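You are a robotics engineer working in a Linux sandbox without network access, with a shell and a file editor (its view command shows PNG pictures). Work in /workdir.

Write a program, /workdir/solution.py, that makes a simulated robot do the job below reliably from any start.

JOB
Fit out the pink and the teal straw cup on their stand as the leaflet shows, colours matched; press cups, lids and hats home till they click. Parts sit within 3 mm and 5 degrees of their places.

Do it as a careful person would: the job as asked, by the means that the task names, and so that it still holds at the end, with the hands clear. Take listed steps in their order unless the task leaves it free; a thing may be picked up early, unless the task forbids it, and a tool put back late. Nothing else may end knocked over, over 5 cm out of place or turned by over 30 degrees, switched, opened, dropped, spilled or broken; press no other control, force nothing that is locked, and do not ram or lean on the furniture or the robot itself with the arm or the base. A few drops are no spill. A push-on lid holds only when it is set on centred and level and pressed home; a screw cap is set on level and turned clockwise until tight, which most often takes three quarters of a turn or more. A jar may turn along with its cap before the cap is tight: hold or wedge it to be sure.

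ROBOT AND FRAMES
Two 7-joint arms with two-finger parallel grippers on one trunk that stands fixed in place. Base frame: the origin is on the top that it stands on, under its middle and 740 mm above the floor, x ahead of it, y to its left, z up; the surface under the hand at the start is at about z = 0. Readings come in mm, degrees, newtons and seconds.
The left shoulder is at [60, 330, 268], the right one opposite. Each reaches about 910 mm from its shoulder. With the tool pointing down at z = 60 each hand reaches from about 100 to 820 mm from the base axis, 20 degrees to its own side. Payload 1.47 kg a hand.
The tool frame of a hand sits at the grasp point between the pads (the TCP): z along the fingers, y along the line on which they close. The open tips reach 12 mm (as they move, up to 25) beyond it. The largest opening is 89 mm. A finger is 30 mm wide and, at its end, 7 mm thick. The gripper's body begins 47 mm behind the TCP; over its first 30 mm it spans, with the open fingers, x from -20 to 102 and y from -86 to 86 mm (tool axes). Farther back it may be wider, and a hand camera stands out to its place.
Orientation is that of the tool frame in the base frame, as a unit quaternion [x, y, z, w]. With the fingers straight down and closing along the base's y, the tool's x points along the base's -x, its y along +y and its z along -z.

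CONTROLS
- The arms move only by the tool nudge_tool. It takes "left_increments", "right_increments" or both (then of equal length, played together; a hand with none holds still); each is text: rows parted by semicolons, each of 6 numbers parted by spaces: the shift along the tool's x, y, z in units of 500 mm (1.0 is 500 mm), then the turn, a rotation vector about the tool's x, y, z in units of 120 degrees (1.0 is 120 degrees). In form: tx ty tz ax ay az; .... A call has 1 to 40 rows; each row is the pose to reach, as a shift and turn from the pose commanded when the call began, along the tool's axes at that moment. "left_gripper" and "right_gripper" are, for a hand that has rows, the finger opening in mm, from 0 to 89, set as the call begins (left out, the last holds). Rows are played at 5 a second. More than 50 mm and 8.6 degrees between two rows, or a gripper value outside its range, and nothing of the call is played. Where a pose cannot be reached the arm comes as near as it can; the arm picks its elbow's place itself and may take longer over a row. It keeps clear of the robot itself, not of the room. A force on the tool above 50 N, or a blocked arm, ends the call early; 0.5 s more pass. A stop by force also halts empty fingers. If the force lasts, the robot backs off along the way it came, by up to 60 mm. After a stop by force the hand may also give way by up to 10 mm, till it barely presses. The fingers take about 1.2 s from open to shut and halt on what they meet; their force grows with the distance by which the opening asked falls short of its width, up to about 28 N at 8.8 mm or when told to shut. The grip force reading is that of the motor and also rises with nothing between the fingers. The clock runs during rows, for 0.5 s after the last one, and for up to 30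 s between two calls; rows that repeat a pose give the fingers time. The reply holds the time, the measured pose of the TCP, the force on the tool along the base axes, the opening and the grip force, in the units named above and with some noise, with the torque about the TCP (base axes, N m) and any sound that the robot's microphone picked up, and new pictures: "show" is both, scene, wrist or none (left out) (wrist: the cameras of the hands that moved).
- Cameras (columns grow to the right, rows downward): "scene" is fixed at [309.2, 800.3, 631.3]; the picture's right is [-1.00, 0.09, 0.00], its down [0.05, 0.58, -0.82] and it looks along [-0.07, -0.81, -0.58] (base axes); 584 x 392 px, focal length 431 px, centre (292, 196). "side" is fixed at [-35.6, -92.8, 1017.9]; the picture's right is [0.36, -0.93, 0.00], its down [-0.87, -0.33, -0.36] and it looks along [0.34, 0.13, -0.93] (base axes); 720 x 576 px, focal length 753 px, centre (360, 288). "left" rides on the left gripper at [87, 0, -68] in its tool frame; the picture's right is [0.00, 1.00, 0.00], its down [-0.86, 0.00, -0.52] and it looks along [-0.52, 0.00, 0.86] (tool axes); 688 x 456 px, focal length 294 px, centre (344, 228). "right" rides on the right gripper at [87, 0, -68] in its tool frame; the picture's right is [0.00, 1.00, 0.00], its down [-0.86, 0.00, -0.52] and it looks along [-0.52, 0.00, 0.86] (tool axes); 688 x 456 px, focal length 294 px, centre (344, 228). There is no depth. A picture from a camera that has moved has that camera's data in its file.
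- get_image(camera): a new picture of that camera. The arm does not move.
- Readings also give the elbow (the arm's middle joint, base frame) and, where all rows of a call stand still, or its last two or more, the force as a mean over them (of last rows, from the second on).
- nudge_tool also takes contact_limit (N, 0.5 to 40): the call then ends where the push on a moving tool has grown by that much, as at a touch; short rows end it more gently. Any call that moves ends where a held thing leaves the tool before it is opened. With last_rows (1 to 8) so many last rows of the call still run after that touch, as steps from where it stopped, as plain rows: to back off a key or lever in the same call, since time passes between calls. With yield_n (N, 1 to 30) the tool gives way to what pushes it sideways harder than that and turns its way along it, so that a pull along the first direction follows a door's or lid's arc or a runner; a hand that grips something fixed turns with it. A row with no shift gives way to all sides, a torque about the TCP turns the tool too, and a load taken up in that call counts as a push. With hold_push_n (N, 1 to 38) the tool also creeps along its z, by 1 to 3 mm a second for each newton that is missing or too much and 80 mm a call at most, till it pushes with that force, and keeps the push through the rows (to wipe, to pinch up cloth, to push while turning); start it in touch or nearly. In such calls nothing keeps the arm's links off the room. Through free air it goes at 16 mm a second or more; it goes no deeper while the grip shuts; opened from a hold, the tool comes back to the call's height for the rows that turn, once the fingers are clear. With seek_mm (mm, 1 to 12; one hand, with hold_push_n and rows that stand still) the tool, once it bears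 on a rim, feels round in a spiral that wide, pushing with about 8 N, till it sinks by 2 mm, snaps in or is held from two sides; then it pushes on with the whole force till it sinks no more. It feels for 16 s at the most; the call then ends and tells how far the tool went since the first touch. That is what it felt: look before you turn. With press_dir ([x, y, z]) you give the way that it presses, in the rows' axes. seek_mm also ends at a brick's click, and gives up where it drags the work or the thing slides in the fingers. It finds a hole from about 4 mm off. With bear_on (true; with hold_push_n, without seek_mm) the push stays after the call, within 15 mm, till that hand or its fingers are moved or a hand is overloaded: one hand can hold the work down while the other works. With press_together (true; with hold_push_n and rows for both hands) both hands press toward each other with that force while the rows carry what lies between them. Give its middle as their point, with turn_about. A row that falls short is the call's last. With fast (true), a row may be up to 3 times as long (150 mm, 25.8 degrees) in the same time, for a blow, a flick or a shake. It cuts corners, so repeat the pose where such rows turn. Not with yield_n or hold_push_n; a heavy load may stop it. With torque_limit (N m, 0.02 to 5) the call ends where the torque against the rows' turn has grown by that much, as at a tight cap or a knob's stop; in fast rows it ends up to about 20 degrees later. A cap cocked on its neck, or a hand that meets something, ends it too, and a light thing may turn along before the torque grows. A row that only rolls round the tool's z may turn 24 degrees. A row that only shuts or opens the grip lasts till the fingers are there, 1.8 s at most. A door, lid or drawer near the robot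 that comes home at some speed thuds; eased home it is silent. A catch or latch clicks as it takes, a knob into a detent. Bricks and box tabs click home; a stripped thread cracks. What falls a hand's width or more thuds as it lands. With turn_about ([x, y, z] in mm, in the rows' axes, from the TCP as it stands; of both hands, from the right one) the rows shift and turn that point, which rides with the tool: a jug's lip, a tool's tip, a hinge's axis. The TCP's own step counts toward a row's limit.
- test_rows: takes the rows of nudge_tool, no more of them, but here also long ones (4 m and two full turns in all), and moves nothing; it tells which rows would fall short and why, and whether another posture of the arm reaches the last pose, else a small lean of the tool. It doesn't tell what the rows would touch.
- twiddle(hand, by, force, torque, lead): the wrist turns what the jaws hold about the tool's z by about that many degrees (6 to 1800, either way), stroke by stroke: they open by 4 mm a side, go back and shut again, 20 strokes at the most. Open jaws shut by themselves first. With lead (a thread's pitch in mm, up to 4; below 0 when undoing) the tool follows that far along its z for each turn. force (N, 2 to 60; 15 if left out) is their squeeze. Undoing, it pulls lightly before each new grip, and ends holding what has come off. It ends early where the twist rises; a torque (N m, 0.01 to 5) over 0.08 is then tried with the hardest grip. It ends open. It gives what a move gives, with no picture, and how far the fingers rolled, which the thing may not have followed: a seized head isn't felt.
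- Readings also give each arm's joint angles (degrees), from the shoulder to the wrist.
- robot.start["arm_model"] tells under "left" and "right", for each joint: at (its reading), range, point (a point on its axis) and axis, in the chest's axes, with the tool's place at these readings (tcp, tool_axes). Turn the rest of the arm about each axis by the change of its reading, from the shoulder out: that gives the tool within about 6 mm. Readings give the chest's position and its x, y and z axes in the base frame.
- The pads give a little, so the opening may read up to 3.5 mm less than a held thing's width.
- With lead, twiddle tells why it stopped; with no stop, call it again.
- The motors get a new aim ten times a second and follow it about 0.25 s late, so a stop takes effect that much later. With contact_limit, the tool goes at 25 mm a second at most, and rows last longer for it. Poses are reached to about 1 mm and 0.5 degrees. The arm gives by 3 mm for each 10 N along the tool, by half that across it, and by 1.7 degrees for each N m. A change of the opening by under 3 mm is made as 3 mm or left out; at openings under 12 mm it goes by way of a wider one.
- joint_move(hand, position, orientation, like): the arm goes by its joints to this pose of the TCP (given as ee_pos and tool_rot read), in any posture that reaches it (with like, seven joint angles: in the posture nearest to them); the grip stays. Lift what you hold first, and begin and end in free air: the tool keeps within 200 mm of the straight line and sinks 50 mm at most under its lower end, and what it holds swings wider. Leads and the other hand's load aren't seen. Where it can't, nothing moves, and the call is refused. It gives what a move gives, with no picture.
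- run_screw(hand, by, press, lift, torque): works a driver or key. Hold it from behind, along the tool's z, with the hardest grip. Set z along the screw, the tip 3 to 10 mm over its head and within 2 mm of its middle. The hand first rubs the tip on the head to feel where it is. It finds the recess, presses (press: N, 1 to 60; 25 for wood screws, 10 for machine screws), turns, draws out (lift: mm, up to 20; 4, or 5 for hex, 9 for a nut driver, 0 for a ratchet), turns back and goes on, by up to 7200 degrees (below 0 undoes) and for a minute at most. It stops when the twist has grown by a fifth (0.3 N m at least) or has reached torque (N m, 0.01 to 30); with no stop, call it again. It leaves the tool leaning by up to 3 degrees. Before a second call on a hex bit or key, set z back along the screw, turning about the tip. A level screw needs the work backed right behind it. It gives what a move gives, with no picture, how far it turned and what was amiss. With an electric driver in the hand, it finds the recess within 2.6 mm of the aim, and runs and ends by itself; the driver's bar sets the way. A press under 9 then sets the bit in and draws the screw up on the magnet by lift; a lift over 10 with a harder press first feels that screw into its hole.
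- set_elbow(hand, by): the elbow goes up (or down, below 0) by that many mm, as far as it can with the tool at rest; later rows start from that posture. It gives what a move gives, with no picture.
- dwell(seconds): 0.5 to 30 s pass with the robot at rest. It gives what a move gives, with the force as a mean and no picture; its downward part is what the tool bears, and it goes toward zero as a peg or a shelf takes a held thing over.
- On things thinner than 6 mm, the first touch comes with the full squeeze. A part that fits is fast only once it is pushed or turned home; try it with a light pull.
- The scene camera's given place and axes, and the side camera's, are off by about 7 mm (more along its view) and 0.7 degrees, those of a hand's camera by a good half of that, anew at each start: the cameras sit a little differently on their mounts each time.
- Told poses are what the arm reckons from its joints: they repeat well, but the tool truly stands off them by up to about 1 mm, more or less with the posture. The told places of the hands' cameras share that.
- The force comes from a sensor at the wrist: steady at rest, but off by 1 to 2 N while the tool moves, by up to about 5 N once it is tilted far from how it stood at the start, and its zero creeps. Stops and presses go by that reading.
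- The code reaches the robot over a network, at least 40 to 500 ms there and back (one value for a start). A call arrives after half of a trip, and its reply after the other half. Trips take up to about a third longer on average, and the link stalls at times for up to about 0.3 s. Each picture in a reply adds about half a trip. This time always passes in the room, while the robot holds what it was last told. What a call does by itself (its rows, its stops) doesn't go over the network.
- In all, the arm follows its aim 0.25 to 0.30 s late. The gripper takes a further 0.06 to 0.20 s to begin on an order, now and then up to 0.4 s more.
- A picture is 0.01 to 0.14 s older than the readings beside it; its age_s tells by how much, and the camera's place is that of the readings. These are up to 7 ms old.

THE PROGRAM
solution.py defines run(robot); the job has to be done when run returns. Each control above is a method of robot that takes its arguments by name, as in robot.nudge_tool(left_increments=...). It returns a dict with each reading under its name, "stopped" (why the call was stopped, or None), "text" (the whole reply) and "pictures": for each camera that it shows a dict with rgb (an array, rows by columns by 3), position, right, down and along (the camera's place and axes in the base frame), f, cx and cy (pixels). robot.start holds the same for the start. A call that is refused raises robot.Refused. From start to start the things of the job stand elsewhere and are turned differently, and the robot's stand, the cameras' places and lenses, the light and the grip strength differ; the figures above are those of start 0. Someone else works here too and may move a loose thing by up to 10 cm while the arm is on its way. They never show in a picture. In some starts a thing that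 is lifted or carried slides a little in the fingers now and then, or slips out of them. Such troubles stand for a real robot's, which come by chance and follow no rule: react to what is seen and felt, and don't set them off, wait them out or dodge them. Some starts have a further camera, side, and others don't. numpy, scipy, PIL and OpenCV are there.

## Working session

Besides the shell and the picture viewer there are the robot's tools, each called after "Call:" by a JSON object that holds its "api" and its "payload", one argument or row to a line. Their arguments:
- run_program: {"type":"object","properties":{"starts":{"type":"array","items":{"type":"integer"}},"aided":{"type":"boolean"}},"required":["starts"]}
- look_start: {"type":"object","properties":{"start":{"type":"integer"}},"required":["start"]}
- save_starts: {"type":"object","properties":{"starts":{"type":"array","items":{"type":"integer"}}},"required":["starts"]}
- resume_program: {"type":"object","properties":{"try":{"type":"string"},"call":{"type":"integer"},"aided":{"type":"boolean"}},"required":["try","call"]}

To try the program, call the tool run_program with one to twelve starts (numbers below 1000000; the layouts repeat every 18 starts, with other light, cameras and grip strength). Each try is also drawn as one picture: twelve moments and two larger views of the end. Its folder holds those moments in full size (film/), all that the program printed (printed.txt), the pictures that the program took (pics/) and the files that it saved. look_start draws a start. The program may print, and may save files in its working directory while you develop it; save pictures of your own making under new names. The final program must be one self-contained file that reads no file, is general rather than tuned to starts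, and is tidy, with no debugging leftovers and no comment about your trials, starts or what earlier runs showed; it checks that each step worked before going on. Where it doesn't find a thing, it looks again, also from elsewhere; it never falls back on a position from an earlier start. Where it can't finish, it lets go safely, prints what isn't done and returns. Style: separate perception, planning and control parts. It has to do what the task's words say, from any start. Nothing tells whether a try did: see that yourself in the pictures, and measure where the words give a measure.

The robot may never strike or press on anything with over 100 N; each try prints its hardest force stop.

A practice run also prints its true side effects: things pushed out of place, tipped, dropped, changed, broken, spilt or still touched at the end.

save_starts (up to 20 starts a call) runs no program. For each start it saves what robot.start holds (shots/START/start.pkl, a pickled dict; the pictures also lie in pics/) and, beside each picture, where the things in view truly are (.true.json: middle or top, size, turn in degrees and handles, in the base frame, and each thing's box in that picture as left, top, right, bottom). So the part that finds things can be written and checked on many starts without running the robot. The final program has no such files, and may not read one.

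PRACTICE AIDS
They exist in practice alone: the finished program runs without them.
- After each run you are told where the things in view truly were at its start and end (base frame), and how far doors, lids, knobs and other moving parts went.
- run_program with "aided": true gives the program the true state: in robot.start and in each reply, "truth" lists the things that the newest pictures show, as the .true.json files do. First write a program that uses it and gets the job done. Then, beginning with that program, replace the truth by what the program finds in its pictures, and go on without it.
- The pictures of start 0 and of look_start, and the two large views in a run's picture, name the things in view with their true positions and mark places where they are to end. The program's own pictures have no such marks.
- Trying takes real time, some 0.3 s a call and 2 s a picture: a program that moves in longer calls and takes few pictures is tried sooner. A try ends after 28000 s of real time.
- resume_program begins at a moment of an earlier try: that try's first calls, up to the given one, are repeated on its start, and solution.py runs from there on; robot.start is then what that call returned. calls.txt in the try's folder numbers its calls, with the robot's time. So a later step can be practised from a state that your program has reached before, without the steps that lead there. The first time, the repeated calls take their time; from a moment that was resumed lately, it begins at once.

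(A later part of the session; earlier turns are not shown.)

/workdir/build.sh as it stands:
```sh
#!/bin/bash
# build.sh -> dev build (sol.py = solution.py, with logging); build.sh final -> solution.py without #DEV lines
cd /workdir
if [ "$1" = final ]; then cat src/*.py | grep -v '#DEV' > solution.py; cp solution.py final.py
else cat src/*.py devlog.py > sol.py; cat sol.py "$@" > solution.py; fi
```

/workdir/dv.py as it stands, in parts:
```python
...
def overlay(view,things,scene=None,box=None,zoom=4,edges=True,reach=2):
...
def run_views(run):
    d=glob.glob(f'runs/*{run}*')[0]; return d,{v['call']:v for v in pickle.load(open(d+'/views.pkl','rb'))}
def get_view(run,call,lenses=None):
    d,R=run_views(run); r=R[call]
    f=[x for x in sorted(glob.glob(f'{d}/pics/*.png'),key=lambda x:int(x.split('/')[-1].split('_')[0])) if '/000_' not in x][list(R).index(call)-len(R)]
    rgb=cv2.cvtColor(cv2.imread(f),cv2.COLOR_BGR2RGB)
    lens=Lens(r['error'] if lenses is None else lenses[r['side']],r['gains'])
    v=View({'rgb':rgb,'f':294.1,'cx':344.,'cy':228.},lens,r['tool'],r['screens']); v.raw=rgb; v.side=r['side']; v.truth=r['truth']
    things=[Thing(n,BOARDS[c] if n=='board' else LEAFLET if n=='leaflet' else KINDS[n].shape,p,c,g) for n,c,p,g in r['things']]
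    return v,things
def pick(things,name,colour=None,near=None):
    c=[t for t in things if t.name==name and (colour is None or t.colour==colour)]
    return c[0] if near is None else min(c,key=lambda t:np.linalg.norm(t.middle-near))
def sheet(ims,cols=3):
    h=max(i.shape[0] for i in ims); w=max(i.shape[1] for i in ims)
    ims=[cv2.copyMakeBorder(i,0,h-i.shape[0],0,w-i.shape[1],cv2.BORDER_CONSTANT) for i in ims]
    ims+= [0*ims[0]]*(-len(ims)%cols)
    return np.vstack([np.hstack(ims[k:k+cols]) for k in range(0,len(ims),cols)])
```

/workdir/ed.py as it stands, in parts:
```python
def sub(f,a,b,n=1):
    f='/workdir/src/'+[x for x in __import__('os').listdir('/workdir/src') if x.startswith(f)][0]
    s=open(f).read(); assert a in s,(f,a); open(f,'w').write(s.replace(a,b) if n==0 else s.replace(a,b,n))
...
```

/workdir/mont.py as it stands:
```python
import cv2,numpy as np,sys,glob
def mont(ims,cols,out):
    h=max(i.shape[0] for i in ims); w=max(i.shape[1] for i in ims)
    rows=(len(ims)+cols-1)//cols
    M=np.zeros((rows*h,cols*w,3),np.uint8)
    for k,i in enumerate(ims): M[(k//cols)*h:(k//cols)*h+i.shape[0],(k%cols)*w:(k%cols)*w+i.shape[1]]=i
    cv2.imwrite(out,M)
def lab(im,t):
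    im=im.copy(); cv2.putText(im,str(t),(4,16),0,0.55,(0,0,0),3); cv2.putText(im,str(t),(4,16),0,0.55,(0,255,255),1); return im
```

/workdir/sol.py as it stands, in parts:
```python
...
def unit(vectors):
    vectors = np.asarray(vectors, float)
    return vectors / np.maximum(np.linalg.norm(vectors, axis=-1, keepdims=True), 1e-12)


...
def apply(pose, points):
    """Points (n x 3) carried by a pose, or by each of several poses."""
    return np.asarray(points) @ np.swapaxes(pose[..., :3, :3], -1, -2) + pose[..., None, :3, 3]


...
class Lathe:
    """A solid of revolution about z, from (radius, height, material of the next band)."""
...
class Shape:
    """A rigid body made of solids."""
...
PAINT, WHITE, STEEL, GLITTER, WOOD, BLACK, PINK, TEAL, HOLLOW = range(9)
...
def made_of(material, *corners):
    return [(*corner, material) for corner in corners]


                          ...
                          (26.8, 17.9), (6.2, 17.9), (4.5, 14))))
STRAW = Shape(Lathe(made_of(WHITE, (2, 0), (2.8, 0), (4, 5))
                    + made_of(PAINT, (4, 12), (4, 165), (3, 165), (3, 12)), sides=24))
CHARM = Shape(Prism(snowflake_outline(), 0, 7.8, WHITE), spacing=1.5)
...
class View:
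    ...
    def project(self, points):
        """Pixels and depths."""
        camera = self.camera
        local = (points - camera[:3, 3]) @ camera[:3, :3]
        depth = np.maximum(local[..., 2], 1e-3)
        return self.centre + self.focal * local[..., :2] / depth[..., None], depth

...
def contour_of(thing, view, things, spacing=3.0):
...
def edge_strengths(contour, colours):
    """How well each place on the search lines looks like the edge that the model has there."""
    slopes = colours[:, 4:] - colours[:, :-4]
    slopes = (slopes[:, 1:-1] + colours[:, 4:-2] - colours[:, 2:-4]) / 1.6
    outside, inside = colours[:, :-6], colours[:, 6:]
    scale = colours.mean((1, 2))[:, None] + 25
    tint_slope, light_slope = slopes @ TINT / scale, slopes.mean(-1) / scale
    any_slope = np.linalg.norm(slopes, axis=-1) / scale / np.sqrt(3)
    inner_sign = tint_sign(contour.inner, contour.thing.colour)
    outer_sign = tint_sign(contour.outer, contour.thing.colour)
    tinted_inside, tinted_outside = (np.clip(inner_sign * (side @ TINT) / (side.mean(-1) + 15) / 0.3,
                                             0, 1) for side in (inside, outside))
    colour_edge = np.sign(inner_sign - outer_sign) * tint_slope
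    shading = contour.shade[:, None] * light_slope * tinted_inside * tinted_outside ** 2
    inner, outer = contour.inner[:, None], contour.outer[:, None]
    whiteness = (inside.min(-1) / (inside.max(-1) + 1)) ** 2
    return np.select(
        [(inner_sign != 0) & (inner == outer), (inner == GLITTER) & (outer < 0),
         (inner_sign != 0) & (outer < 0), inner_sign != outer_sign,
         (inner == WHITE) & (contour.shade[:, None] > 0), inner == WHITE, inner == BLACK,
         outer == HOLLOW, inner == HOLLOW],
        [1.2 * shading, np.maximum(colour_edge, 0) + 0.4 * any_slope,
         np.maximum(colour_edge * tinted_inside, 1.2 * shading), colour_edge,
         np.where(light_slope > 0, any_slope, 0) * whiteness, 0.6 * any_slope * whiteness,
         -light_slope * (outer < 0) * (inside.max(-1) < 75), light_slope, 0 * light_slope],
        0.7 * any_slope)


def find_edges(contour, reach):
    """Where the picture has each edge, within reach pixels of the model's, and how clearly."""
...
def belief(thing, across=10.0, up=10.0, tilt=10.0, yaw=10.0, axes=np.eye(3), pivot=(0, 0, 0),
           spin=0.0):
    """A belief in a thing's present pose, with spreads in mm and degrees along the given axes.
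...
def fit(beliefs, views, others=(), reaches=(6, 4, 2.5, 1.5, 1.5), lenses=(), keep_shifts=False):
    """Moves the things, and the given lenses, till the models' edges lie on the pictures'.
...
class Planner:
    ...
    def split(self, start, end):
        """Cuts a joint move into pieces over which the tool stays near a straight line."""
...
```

View /workdir/runs/016_start114/film.png

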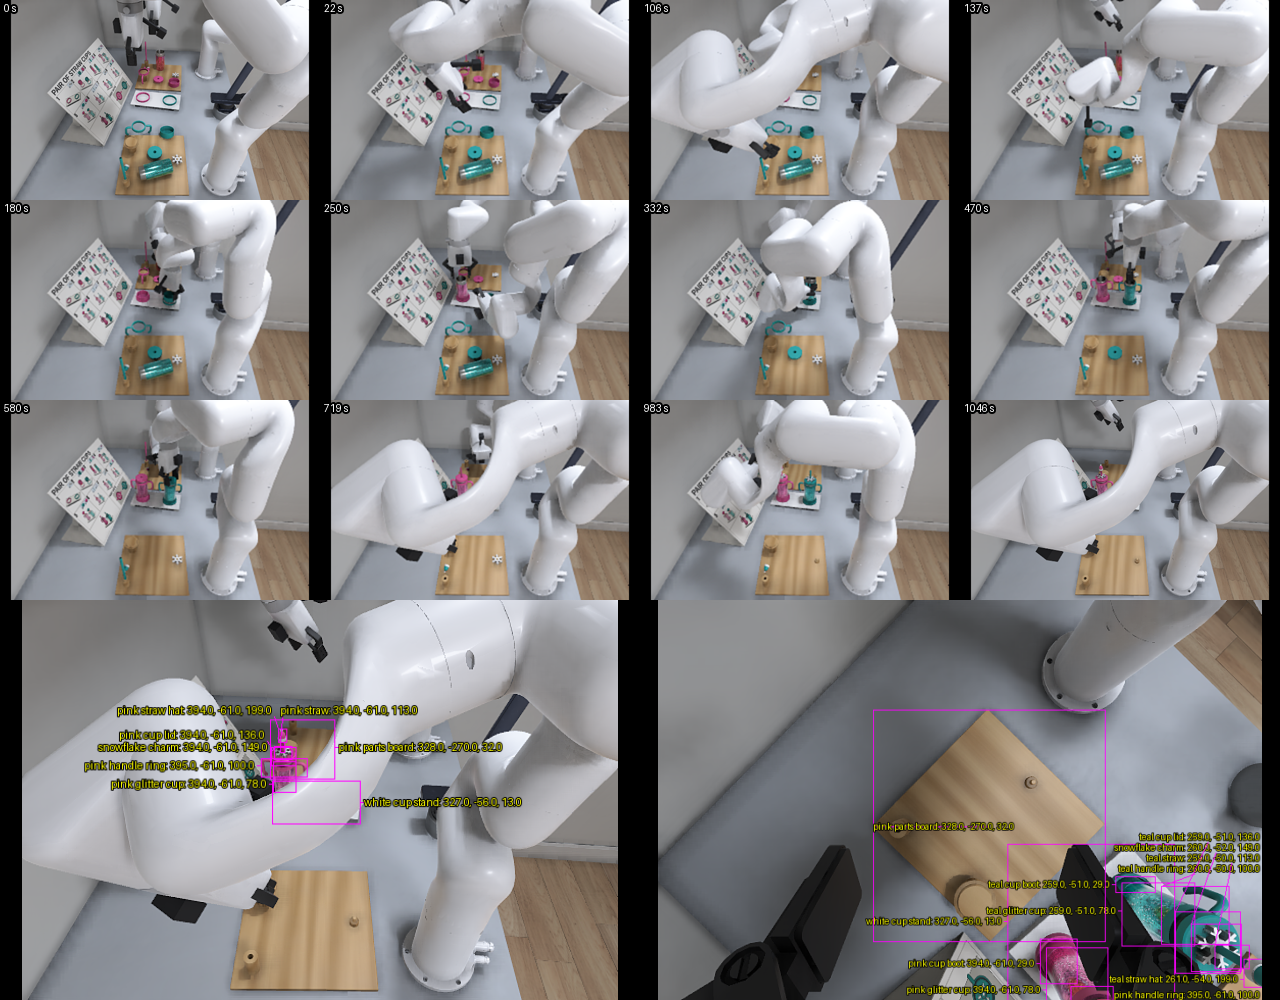

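```bash
cd /workdir && cat > t.py <<'E'
from dv import *
ims=[]
for run,rng in (('016_start114',(503,521)),('016_start114',(612,617)),('016_start122',(630,636))):
  d,R=run_views(run); calls=[c for c in R if rng[0]<=c<=rng[1]]; print(calls)
  for c in calls:
    v,th=get_view(run,c)
    s=pick(th,'straw',TEAL)
    px=v.project(apply(s.pose,[(0,0,150)]))[0][0]; r=70
    ims.append(overlay(v,[s]+[t for t in th if t.grip is not None],th,(px[0]-r,px[1]-r,px[0]+r,px[1]+r),380/(2*r)))
cv2.imwrite('v/a.png',sheet(ims[:12],4))
E
python3 t.py
```

```text
[504, 509, 511, 518, 520]
[614, 616]
[633, 635]
```

View /workdir/v/a.png

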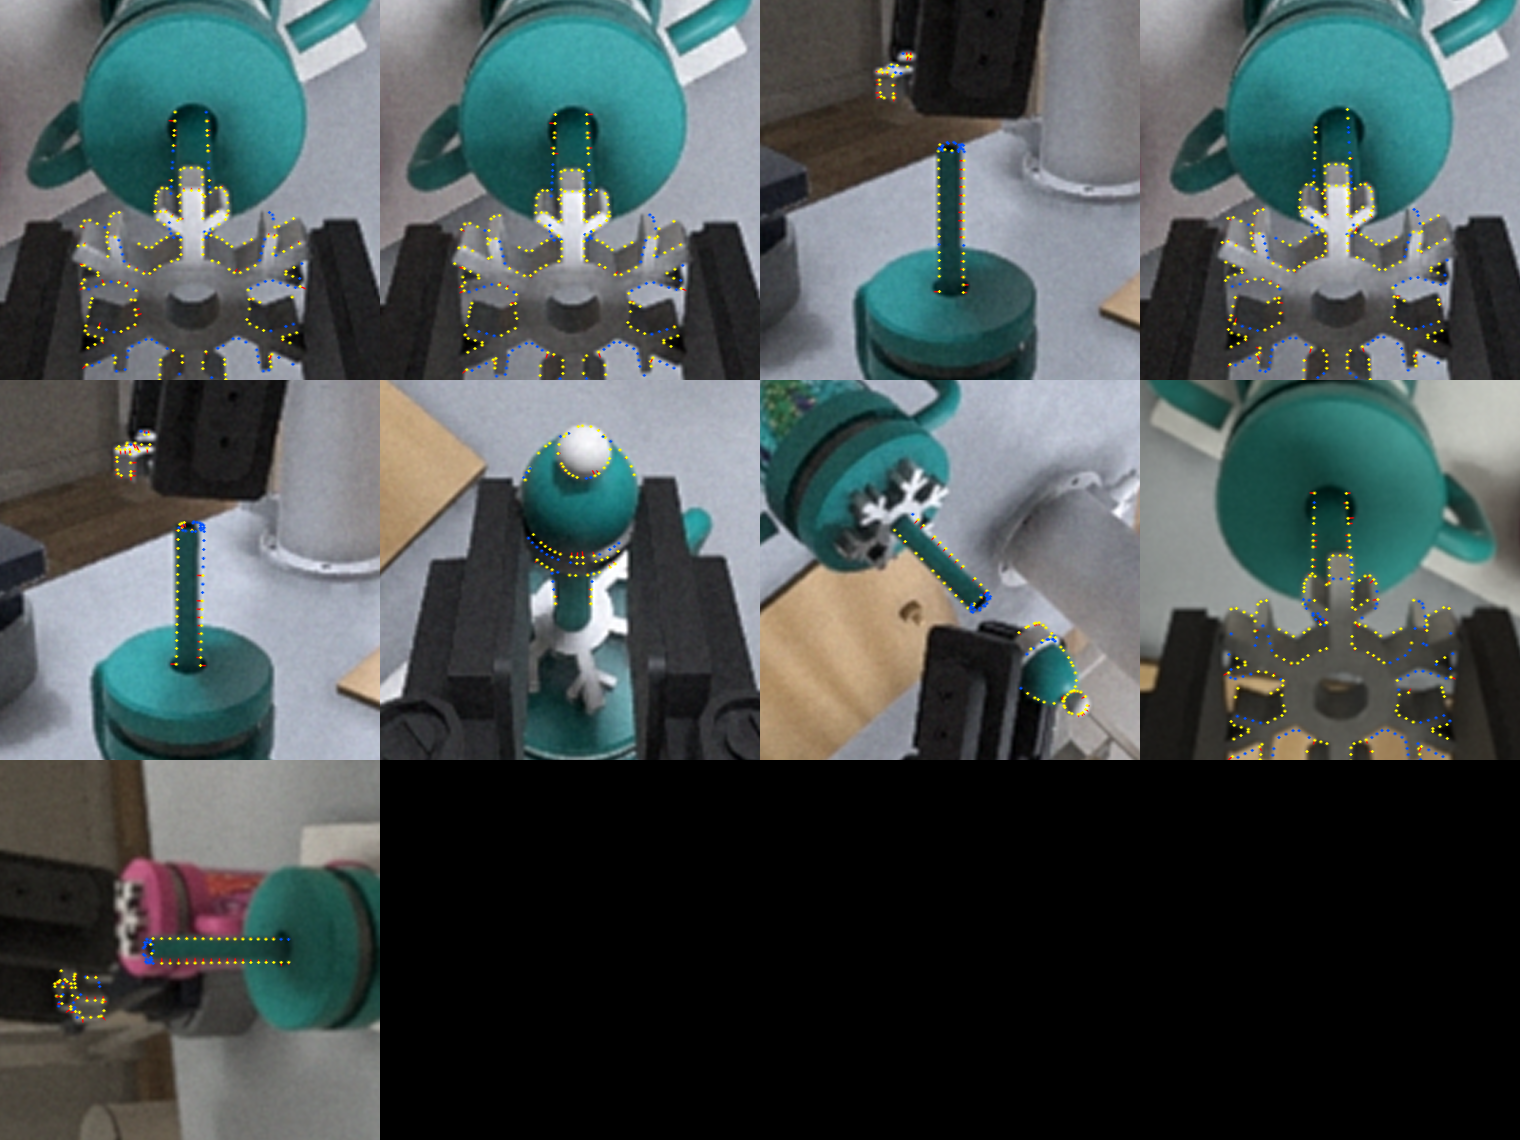

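```bash
cd /workdir && cat bl.py; cat > t.py <<'E'
from dv import *
ims=[]
for run,c,col in (('016_start114',511,TEAL),('016_start114',466,PINK),('016_start114',616,TEAL),('016_start114',577,PINK),('016_start122',635,TEAL),('016_start122',592,PINK),('016_start113',554,PINK),('016_start114',504,TEAL)):
    v,th=get_view(run,c)
    s=pick(th,'straw',col)
    px=v.project(apply(s.pose,[(0,0,155)]))[0][0]; r=26
    ims.append(overlay(v,[s],th,(px[0]-r,px[1]-r,px[0]+r,px[1]+r),380/(2*r),edges=True))
cv2.imwrite('v/a.png',sheet(ims[:12],4))
E
python3 t.py
```

```text
"""offline line-up benchmark"""
from dv import *
import sys,re
M.note=lambda *a:None; out={}
def nl(part,before,stack,fits): out['f']=fits
M.note_lineup=nl
def tru(truth,t):
    key={'handles':'ring'}.get(t.name,t.name); c=[x for x in truth if x['name'].split()[-1]==key]
    return min(c,key=lambda x:np.linalg.norm(x['centre']-t.middle)) if c else None
if __name__=='__main__':
  E=[]
  for run in sys.argv[1:]:
    d,R=run_views(run); last=None
    for line in open(d+'/dev.txt'):
        if ' lineup ' not in line: continue
        c=int(line.split()[0][1:]); cs=[c-2,c] if c-2 in R and R[c-2]['side']!=R[c]['side'] else [c]
        V=[get_view(run,k)[0] for k in cs]; th=get_view(run,c)[1]
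        part=[t for t in th if t.grip is not None][0]; kind=KINDS[part.name]; stand=pick(th,'stand')
        col=min(COLOURS,key=lambda k:np.linalg.norm((apply(stand.pose,[X*SEAT_OFFSETS[k]])[0]-part.middle)[:2]))
        seat=apply(stand.pose,[X*SEAT_OFFSETS[col]])[0]
        stack={'stand':stand,**{k.name:t for k in PARTS for t in th if t.name==k.name and t is not part and np.linalg.norm((t.middle-seat)[:2])<8}}
        t0=time.time(); ok=see_together(part,V[0].tool,kind.pinches[0],stack,V,th)
        mate=stack[kind.mate]; truth=V[-1].truth+V[0].truth; a,b=tru(truth,part),tru(truth,mate)
        e=(part.middle-a['centre'])-(mate.middle-b['centre']); E.append(e)
        print(run[-7:],c,part.name,len(V),e.round(1),f"tilt {degrees_between(part.pose[:3,2],Z):.1f}/{a['tilt']}",*[f'{f.support:.2f}/{f.count}' for f in out['f']],f'{time.time()-t0:.1f}s',flush=True)
  print(np.sqrt(np.mean(np.square(E),0)))
```

View /workdir/v/a.png

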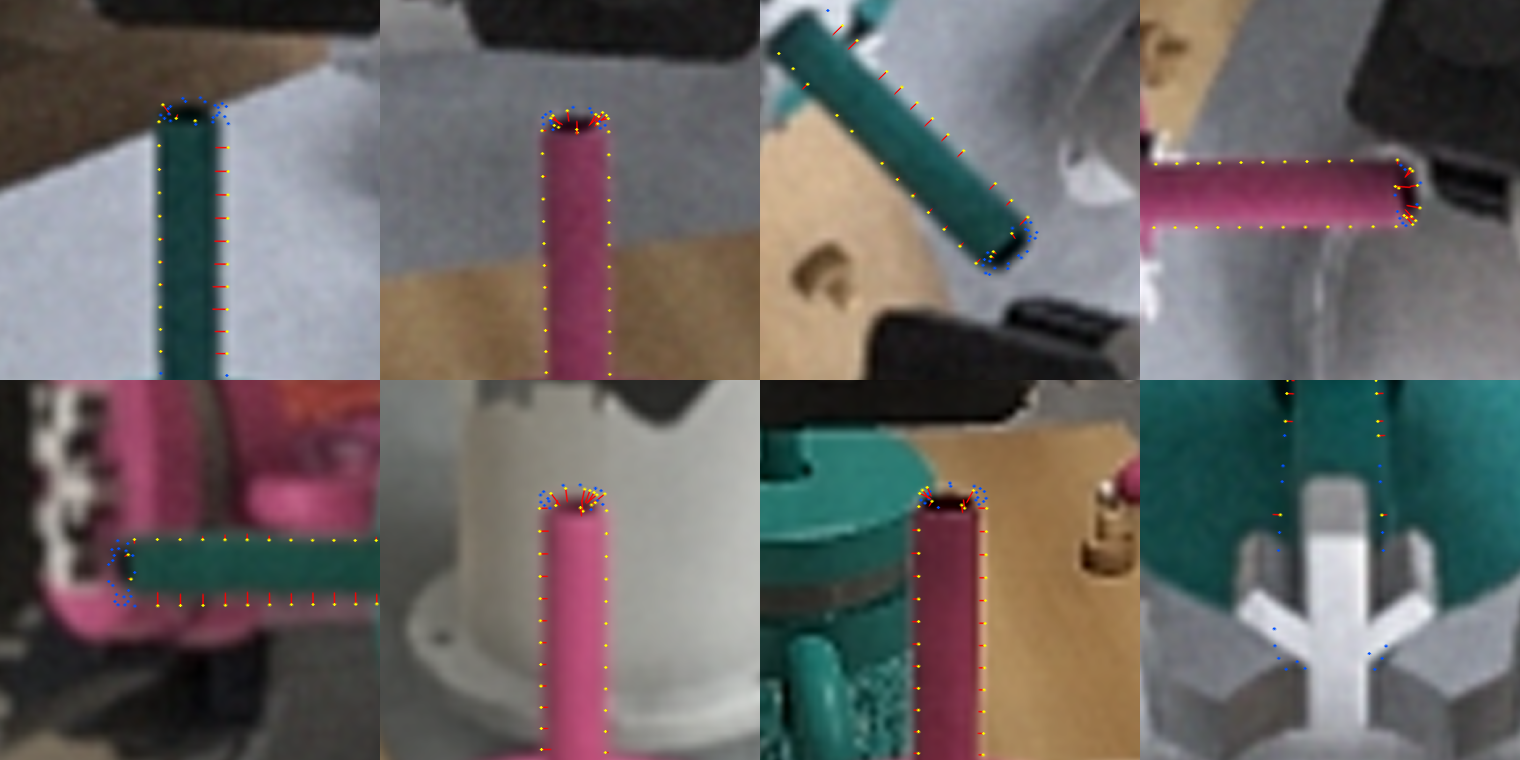

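```bash
cd /workdir && cat > t.py <<'E'
from dv import *
import collections
A=collections.defaultdict(list)
for run in ('016_start114','016_start122','016_start113','016_start109'):
  d,R=run_views(run)
  for line in open(d+'/dev.txt'):
    if ' result ' not in line: continue
    c=int(line.split()[0][1:])
    for k in (c-2,c):
        if k not in R: continue
        v,th=get_view(run,k); stand=pick(th,'stand')
        for t in th:
            if t.name in('straw','lid','cup','boot','hat','handles') and np.linalg.norm((t.middle-stand.middle)[:2])<80:
                fit([belief(t,1.5,1,1,0.1)],[v],th,(4,3,3))
                ct=contour_of(t,v,th)
                if len(ct.points)<20: continue
                f,cl=find_edges(ct,3); px,dep=v.project(apply(t.pose,ct.points))
                miss=np.sum((f-px)*ct.across,1)
                ax=v.project(apply(t.pose,ct.points+Z*.5))[0]-px; side=np.abs(np.sum(unit(ax)*ct.across,1))<0.25
                sel=(cl>0.5)&(ct.outer<0)&side
                sg=np.sign(ct.across[:,0]*ax[:,1]-ct.across[:,1]*ax[:,0])
                if (sel&(sg>0)).sum()>3 and (sel&(sg<0)).sum()>3:
                    m=(np.median(miss[sel&(sg>0)])+np.median(miss[sel&(sg<0)]))/2
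                    A[t.name,t.colour].append((m,dep[sel].mean()/v.focal))
for k,a in sorted(A.items()):
    a=np.array(a); print(k,len(a),'inward px',np.median(a[:,0]).round(2),'mm',np.median(a[:,0]*a[:,1]).round(2),'sd',np.std(a[:,0]*a[:,1]).round(2))
E
python3 t.py; grep -h -B1 -A0 "stopped\|xxxx" /dev/null; grep -hE "right_gripper': 0.0|left_gripper': 0.0" -A1 runs/016_start114/replies.txt | cut -c1-200
```

```text
('boot', 6) 71 inward px -0.31 mm -0.3 sd 0.5
('boot', 7) 48 inward px -0.27 mm -0.24 sd 0.56
('cup', 6) 59 inward px 0.22 mm 0.19 sd 0.26
('cup', 7) 55 inward px 0.2 mm 0.16 sd 0.29
('handles', 6) 59 inward px 0.05 mm 0.03 sd 0.19
('handles', 7) 40 inward px 0.43 mm 0.37 sd 0.29
('hat', 6) 2 inward px -0.05 mm -0.02 sd 0.02
('hat', 7) 2 inward px -0.28 mm -0.15 sd 0.18
('lid', 6) 29 inward px 0.11 mm 0.09 sd 0.3
('lid', 7) 13 inward px 0.28 mm 0.14 sd 0.38
('straw', 6) 26 inward px 0.16 mm 0.11 sd 0.16
('straw', 7) 16 inward px 0.6 mm 0.43 sd 0.25
#367 nudge_tool {'right_increments': '2 rows to [0.0, 0.0, 0.0, 0.0, 0.0, 0.0]', 'right_gripper': 0.0} 609.8 [419.4, -360.1, 165.1] [0.7, -0.4, 0.6] [0.07, 0.1, -0.01] 8.1 27.7  []
#368 dwell {'seconds': 0.5} 610.8 [419.4, -360.1, 165.1] [0.6, -0.5, 0.6] [0.08, 0.09, -0.01] 8.1 27.8  []
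--
#407 nudge_tool {'left_increments': '2 rows to [0.0, 0.0, 0.0, 0.0, 0.0, 0.0]', 'left_gripper': 0.0} 673.5 [383.7, 385.4, 165.0] [0.4, -0.1, -0.1] [0.02, 0.07, 0.0] 8.1 27.6  []
#408 dwell {'seconds': 0.5} 674.5 [383.7, 385.4, 165.0] [0.4, -0.1, -0.2] [0.02, 0.07, 0.0] 8.1 27.9  []
```

```bash
cd /workdir && grep -E '^#(15[5-9]|16[0-9]) ' runs/016_start109/replies.txt | cut -c1-330; cat moves.py; python3 moves.py 016_start108 016_start109 016_start110 016_start113 016_start114 016_start115 016_start116 016_start122 2>&1 | cut -c1-200 | head -60; grep -h ' held ' runs/016*/dev.txt | awk -F'[][]' '{split($2,a,","); m=0; for(i=1;i<=6;i++){v=a[i]<0?-a[i]:a[i]; if(v>m)m=v}; if(m>3.5) print}' | cut -c1-160
```

```text
#155 get_image {'camera': 'left'}  
#156 nudge_tool {'left_increments': '1 rows to [0.0, 0.0, 20.9, -0.0, 0.0, -0.0]', 'left_gripper': 71.6} 302.9 [331.1, 403.7, 147.7] [-0.3, 0.4, 0.1] [-0.04, -0.05, -0.03] 72.0 0.0  []
#157 nudge_tool {'left_increments': '2 rows to [0.0, 0.0, 0.0, 0.0, 0.0, 0.0]', 'left_gripper': 71.6} 303.9 [331.1, 403.7, 147.7] [-0.2, 0.2, 0.1] [-0.02, -0.05, -0.03] 72.0 0.1  []
#158 dwell {'seconds': 0.5} 305.1 [331.1, 403.7, 147.7] [-0.3, 0.4, 0.1] [-0.04, -0.05, -0.03] 72.0 0.1  []
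#159 get_image {'camera': 'left'}  
#160 nudge_tool {'left_increments': '1 rows to [0.8, 0.1, 4.5, 0.0, 0.0, -0.0]'} 306.3 [330.7, 402.7, 142.3] [-0.2, 0.3, 0.0] [-0.04, -0.04, -0.02] 72.0 0.0  []
#161 nudge_tool {'contact_limit': 5.0, 'left_increments': '8 rows to [0.0, -0.0, 40.0, -0.0, -0.0, 0.0]'} 308.5 [331.1, 403.1, 102.6] [0.0, 0.3, 0.1] [-0.03, -0.02, -0.03] 72.0 0.0  []
#162 dwell {'seconds': 0.5} 309.6 [331.1, 403.0, 102.7] [0.1, 0.4, 0.2] [-0.04, 0.0, -0.03] 72.0 0.0  []
#163 nudge_tool {'left_increments': '2 rows to [0.0, 0.0, 0.0, 0.0, 0.0, 0.0]', 'left_gripper': 43.6} 311.3 [331.2, 403.0, 102.8] [0.3, 0.3, 0.4] [-0.02, 0.01, -0.03] 54.0 26.8  []
#164 dwell {'seconds': 0.5} 312.4 [331.2, 403.0, 102.8] [0.2, 0.4, 0.5] [-0.03, -0.01, -0.03] 54.0 26.9  []
#165 nudge_tool {'contact_limit': 14, 'left_increments': '10 rows to [0.0, 0.0, -50.0, 0.0, 0.0, 0.0]'} 315.1 [331.2, 403.1, 153.1] [-0.1, 0.3, 0.1] [-0.04, -0.02, -0.03] 54.4 0.2  []
#166 nudge_tool {'left_increments': '4 rows to [0.0, 0.0, -91.2, 0.0, 0.0, 0.0]'} 315.7 [331.0, 403.3, 161.6] [0.0, 0.1, 0.2] [0.0, -0.01, -0.04] 43.9 0.1 STOP stopped in row 1 (left hand): the held thing left the tool; the commanded pose is now the measured one ['stopped in row 1 (left hand): the held thing left the tool; the c
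#167 dwell {'seconds': 0.5} 316.8 [330.9, 403.3, 161.4] [-0.1, 0.5, -0.1] [-0.06, -0.03, -0.03] 43.9 0.1  []
#168 nudge_tool {'right_increments': '2 rows to [0.0, 0.0, 0.0, 0.0, 0.0, 0.0]', 'right_gripper': 89.0} 318.4 [358.1, -302.2, 297.1] [-0.2, 0.1, 0.1] [0.0, -0.01, 0.02] 88.9 0.1  []
#169 nudge_tool {'left_increments': '1 rows to [-0.0, -0.0, -11.9, 0.0, 0.0, 0.0]'} 319.3 [330.4, 403.3, 173.3] [0.0, 0.6, -0.1] [-0.07, -0.02, -0.03] 43.9 0.0  []
"""when did loose things truly move (aided runs)"""
from dv import *
import sys
for run in sys.argv[1:]:
    d,R=run_views(run); last={}
    for c,r in R.items():
        for t in r['truth'] or []:
            k=(t['name'],t['centre'][1]>0 if 'charm' in t['name'] else 0); s=(t['centre'],t['yaw'],t['tilt'])
            if k in last and (np.linalg.norm(np.subtract(s[0],last[k][1][0]))>1.8 or abs(s[1]-last[k][1][1])>3) and s[0][2]<70 and abs(s[0][2]-29)>1.5 and abs(s[0][2]-56)>4: print(run,k[0],last[k],'->',c,s)
            last[k]=(c,s)
016_start108 pink straw hat (33, ([200.0, -284.0, 16.0], 16.0, 107)) -> 43 ([201.0, -286.0, 15.0], -32.0, 106)
016_start108 pink cup lid (315, ([162.0, 53.0, 161.0], 29.0, 1)) -> 325 ([290.0, -249.0, 17.0], -99.0, 0)
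016_start108 pink cup lid (365, ([161.0, 53.0, 161.0], 44.0, 1)) -> 375 ([291.0, -249.0, 17.0], -114.0, 0)
016_start109 teal glitter cup (159, ([331.0, 403.0, 66.0], -91.0, 0)) -> 173 ([332.0, 399.0, 66.0], -89.0, 0)
016_start109 pink cup lid (330, ([323.0, -190.0, 17.0], -90.0, 0)) -> 334 ([308.0, -252.0, 17.0], -89.0, 0)
016_start109 pink cup lid (397, ([262.0, 20.0, 161.0], -11.0, 0)) -> 407 ([330.0, -229.0, 17.0], -90.0, 0)
016_start109 pink cup lid (445, ([262.0, 21.0, 161.0], -56.0, 0)) -> 455 ([330.0, -230.0, 17.0], -105.0, 0)
016_start109 snowflake charm (647, ([260.0, 22.0, 217.0], 64.0, 4)) -> 647 ([235.0, 330.0, 21.0], -91.0, 0)
016_start109 snowflake charm (652, ([260.0, 22.0, 217.0], 64.0, 4)) -> 652 ([235.0, 330.0, 21.0], -91.0, 0)
016_start109 snowflake charm (654, ([260.0, 22.0, 217.0], 64.0, 4)) -> 654 ([235.0, 330.0, 21.0], -91.0, 0)
016_start109 snowflake charm (657, ([261.0, 22.0, 217.0], 64.0, 1)) -> 657 ([235.0, 330.0, 21.0], -91.0, 0)
016_start109 snowflake charm (659, ([261.0, 22.0, 217.0], 64.0, 1)) -> 659 ([235.0, 330.0, 21.0], -91.0, 0)
016_start109 snowflake charm (666, ([261.0, 21.0, 149.0], 64.0, 0)) -> 666 ([235.0, 330.0, 21.0], -91.0, 0)
016_start109 snowflake charm (668, ([261.0, 21.0, 149.0], 64.0, 0)) -> 668 ([235.0, 330.0, 21.0], -91.0, 0)
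016_start110 snowflake charm (34, ([238.0, -320.0, 21.0], -90.0, 0)) -> 44 ([238.0, -319.0, 21.0], -85.0, 0)
016_start110 pink glitter cup (34, ([297.0, -391.0, 35.0], 136.0, 90)) -> 44 ([298.0, -354.0, 35.0], 88.0, 90)
016_start113 pink glitter cup (89, ([308.0, -250.0, 35.0], -179.0, 90)) -> 99 ([313.0, -295.0, 35.0], -83.0, 90)
016_start113 pink straw hat (89, ([207.0, -237.0, 16.0], -11.0, 107)) -> 99 ([206.0, -239.0, 15.0], -59.0, 106)
016_start113 snowflake charm (546, ([380.0, 171.0, 217.0], -151.0, 0)) -> 546 ([239.0, 380.0, 21.0], -89.0, 0)
016_start113 snowflake charm (552, ([380.0, 171.0, 217.0], -151.0, 0)) -> 552 ([239.0, 380.0, 21.0], -89.0, 0)
016_start113 snowflake charm (554, ([380.0, 171.0, 217.0], -151.0, 0)) -> 554 ([239.0, 380.0, 21.0], -89.0, 0)
016_start113 snowflake charm (561, ([381.0, 171.0, 149.0], -152.0, 0)) -> 561 ([239.0, 380.0, 21.0], -89.0, 0)
016_start113 snowflake charm (563, ([381.0, 171.0, 149.0], -152.0, 0)) -> 563 ([239.0, 380.0, 21.0], -89.0, 0)
016_start114 pink straw hat (33, ([400.0, -316.0, 16.0], 106.0, 107)) -> 43 ([402.0, -316.0, 15.0], 58.0, 106)
016_start115 pink straw hat (32, ([242.0, -274.0, 16.0], 91.0, 107)) -> 42 ([240.0, -275.0, 15.0], 139.0, 106)
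016_start115 teal glitter cup (69, ([279.0, 378.0, 35.0], -54.0, 90)) -> 79 ([270.0, 365.0, 35.0], -127.0, 90)
016_start115 teal cup lid (69, ([273.0, 300.0, 17.0], -90.0, 0)) -> 79 ([271.0, 297.0, 17.0], -89.0, 0)
016_start115 pink cup lid (342, ([296.0, 59.0, 162.0], -85.0, 0)) -> 352 ([316.0, -251.0, 17.0], -104.0, 0)
016_start115 pink cup lid (352, ([316.0, -251.0, 17.0], -104.0, 0)) -> 356 ([304.0, -160.0, 17.0], -109.0, 0)
016_start115 pink cup lid (419, ([296.0, 59.0, 161.0], -74.0, 0)) -> 429 ([315.0, -256.0, 17.0], -93.0, 0)
016_start116 pink glitter cup (32, ([293.0, -363.0, 35.0], -42.0, 90)) -> 42 ([325.0, -332.0, 35.0], 45.0, 90)
016_start116 pink straw hat (32, ([223.0, -379.0, 16.0], 141.0, 107)) -> 42 ([222.0, -381.0, 15.0], -172.0, 106)
016_start116 pink glitter cup (336, ([354.0, -21.0, 190.0], 31.0, 179)) -> 347 ([300.0, -346.0, 66.0], 79.0, 180)
016_start116 pink handle ring (628, ([353.0, -21.0, 176.0], -4.0, 3)) -> 638 ([381.0, -275.0, 40.0], -134.0, 0)
016_start116 pink handle ring (800, ([353.0, -20.0, 175.0], -4.0, 2)) -> 810 ([381.0, -275.0, 40.0], -119.0, 0)
016_start122 pink cup lid (344, ([164.0, -9.0, 162.0], 1.0, 0)) -> 354 ([269.0, -326.0, 17.0], -23.0, 0)
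016_start122 pink cup lid (392, ([164.0, -9.0, 162.0], 1.0, 1)) -> 403 ([270.0, -325.0, 17.0], -23.0, 0)
#478 held [-1.15, 1.87, -5.09, -1.7, -1.21, -0.1] [0.67/81] true [164.0, 56.0, 246.0] t0 y-16.0
#486 held [0.86, -1.65, 5.93, 1.44, 1.26, -0.1] [0.75/180] true [164.0, 56.0, 246.0] t0 y-16.0
#524 held [1.47, 0.37, -12.16, 0.09, -0.27, -0.0] [0.58/87] true [296.0, 75.0, 247.0] t1 y-156.0
#531 held [-4.14, -0.76, 13.77, -0.15, 1.19, -0.04] [0.52/187] true [296.0, 75.0, 247.0] t1 y-156.0
#372 held [-2.01, 3.29, 5.39, -1.38, -1.34, -0.02] [0.59/147] true [260.0, 24.0, 167.0] t2 y-11.0
#552 held [0.51, 0.88, -7.39, -1.93, -0.95, -0.03] [0.73/84] true [263.0, 18.0, 248.0] t0 y-26.0
#560 held [0.52, -3.45, 8.55, 1.28, 0.78, 0.05] [0.77/189] true [263.0, 18.0, 247.0] t0 y-27.0
#460 held [-4.43, -0.21, -6.98, -0.04, 2.98, 0.04] [0.56/87] true [334.0, -107.0, 247.0] t0 y-158.0
#467 held [-2.97, 0.02, 8.47, 0.01, -2.69, 0.03] [0.59/190] true [334.0, -107.0, 247.0] t0 y-158.0
#469 held [-1.87, 1.6, -7.37, -0.46, -0.84, -0.01] [0.63/80] true [381.0, 171.0, 247.0] t0 y-7.0
#477 held [2.1, -1.6, 8.25, 0.37, 0.86, 0.03] [0.74/189] true [381.0, 171.0, 247.0] t0 y-7.0
#414 held [1.62, 0.05, -5.82, 0.28, 2.1, -0.03] [0.59/87] true [259.0, -51.0, 247.0] t0 y-135.0
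#421 held [-3.17, 0.06, 6.89, -0.06, -1.58, -0.03] [0.48/191] true [259.0, -51.0, 247.0] t0 y-135.0
#361 held [-1.72, -1.97, -14.85, -1.78, 1.26, 0.03] [0.38/301] true [354.0, -22.0, 190.0] t180 y135.0
#491 held [-3.85, 0.4, 0.63, 0.26, 4.35, 0.13] [0.60/475] true [352.0, -21.0, 135.0] t4 y-4.0
#906 held [-5.63, -4.51, 2.08, -4.09, 5.77, 2.48] [0.58/329] true [353.0, -21.0, 177.0] t7 y179.0
#244 held [0.4, 0.51, 0.1, 0.62, -0.41, -5.45] [0.43/335] true [166.0, -9.0, 175.0] t2 y-26.0
#544 held [-1.69, -2.8, -8.07, 1.34, -0.23, 0.0] [0.63/85] true [292.0, -57.0, 247.0] t0 y-155.0
```

```bash
cd /workdir && cp -r src src_v2 && cat ed.py && cat > e2.py <<'E'
from ed import *
# straw: dark top; edge localisation
sub('20',"""+ made_of(PAINT, (4, 12), (4, 165), (3, 165), (3, 12)), sides=24))""","""+ made_of(PAINT, (4, 12)) + made_of(BLACK, (4, 165), (0, 165)), sides=24))""")
sub('20',"""STRAW = Shape(Lathe(made_of(WHITE, (2, 0), (2.8, 0), (4, 5))""","""STRAW = Shape(Lathe(made_of(WHITE, (0, 0), (2.8, 0), (4, 5))""")
sub('40',"""    colour_edge = np.sign""","""    tinted_inside = ndimage.maximum_filter1d(tinted_inside, 3, origin=-1)
    colour_edge = np.sign""")
E
python3 e2.py && python3 -c "
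from scipy import ndimage; import numpy as np
print(ndimage.maximum_filter1d(np.array([[0,0,0,0,1,0,0,0.]]),3,origin=-1))" && cp sol.py sol_old.py && ./build.sh && python3 t.py
```

```text
def sub(f,a,b,n=1):
    f='/workdir/src/'+[x for x in __import__('os').listdir('/workdir/src') if x.startswith(f)][0]
    s=open(f).read(); assert a in s,(f,a); open(f,'w').write(s.replace(a,b) if n==0 else s.replace(a,b,n))
def between(f,a,b,new):
    f='/workdir/src/'+[x for x in __import__('os').listdir('/workdir/src') if x.startswith(f)][0]
    s=open(f).read(); i=s.index(a); j=s.index(b,i+1) if b else len(s); open(f,'w').write(s[:i]+new+s[j:])
[[0. 0. 1. 1. 1. 0. 0. 0.]]
('boot', 6) 71 inward px -0.3 mm -0.24 sd 0.55
('boot', 7) 49 inward px -0.26 mm -0.18 sd 0.63
('cup', 6) 60 inward px 0.22 mm 0.18 sd 0.27
('cup', 7) 56 inward px 0.17 mm 0.15 sd 0.31
('handles', 6) 59 inward px 0.04 mm 0.03 sd 0.2
('handles', 7) 45 inward px 0.34 mm 0.28 sd 0.28
('hat', 6) 2 inward px -0.04 mm -0.02 sd 0.02
('hat', 7) 2 inward px -0.29 mm -0.15 sd 0.19
('lid', 6) 28 inward px 0.11 mm 0.09 sd 0.3
('lid', 7) 16 inward px 0.37 mm 0.23 sd 0.39
('straw', 6) 26 inward px 0.15 mm 0.1 sd 0.15
('straw', 7) 17 inward px 0.55 mm 0.34 sd 0.23
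```

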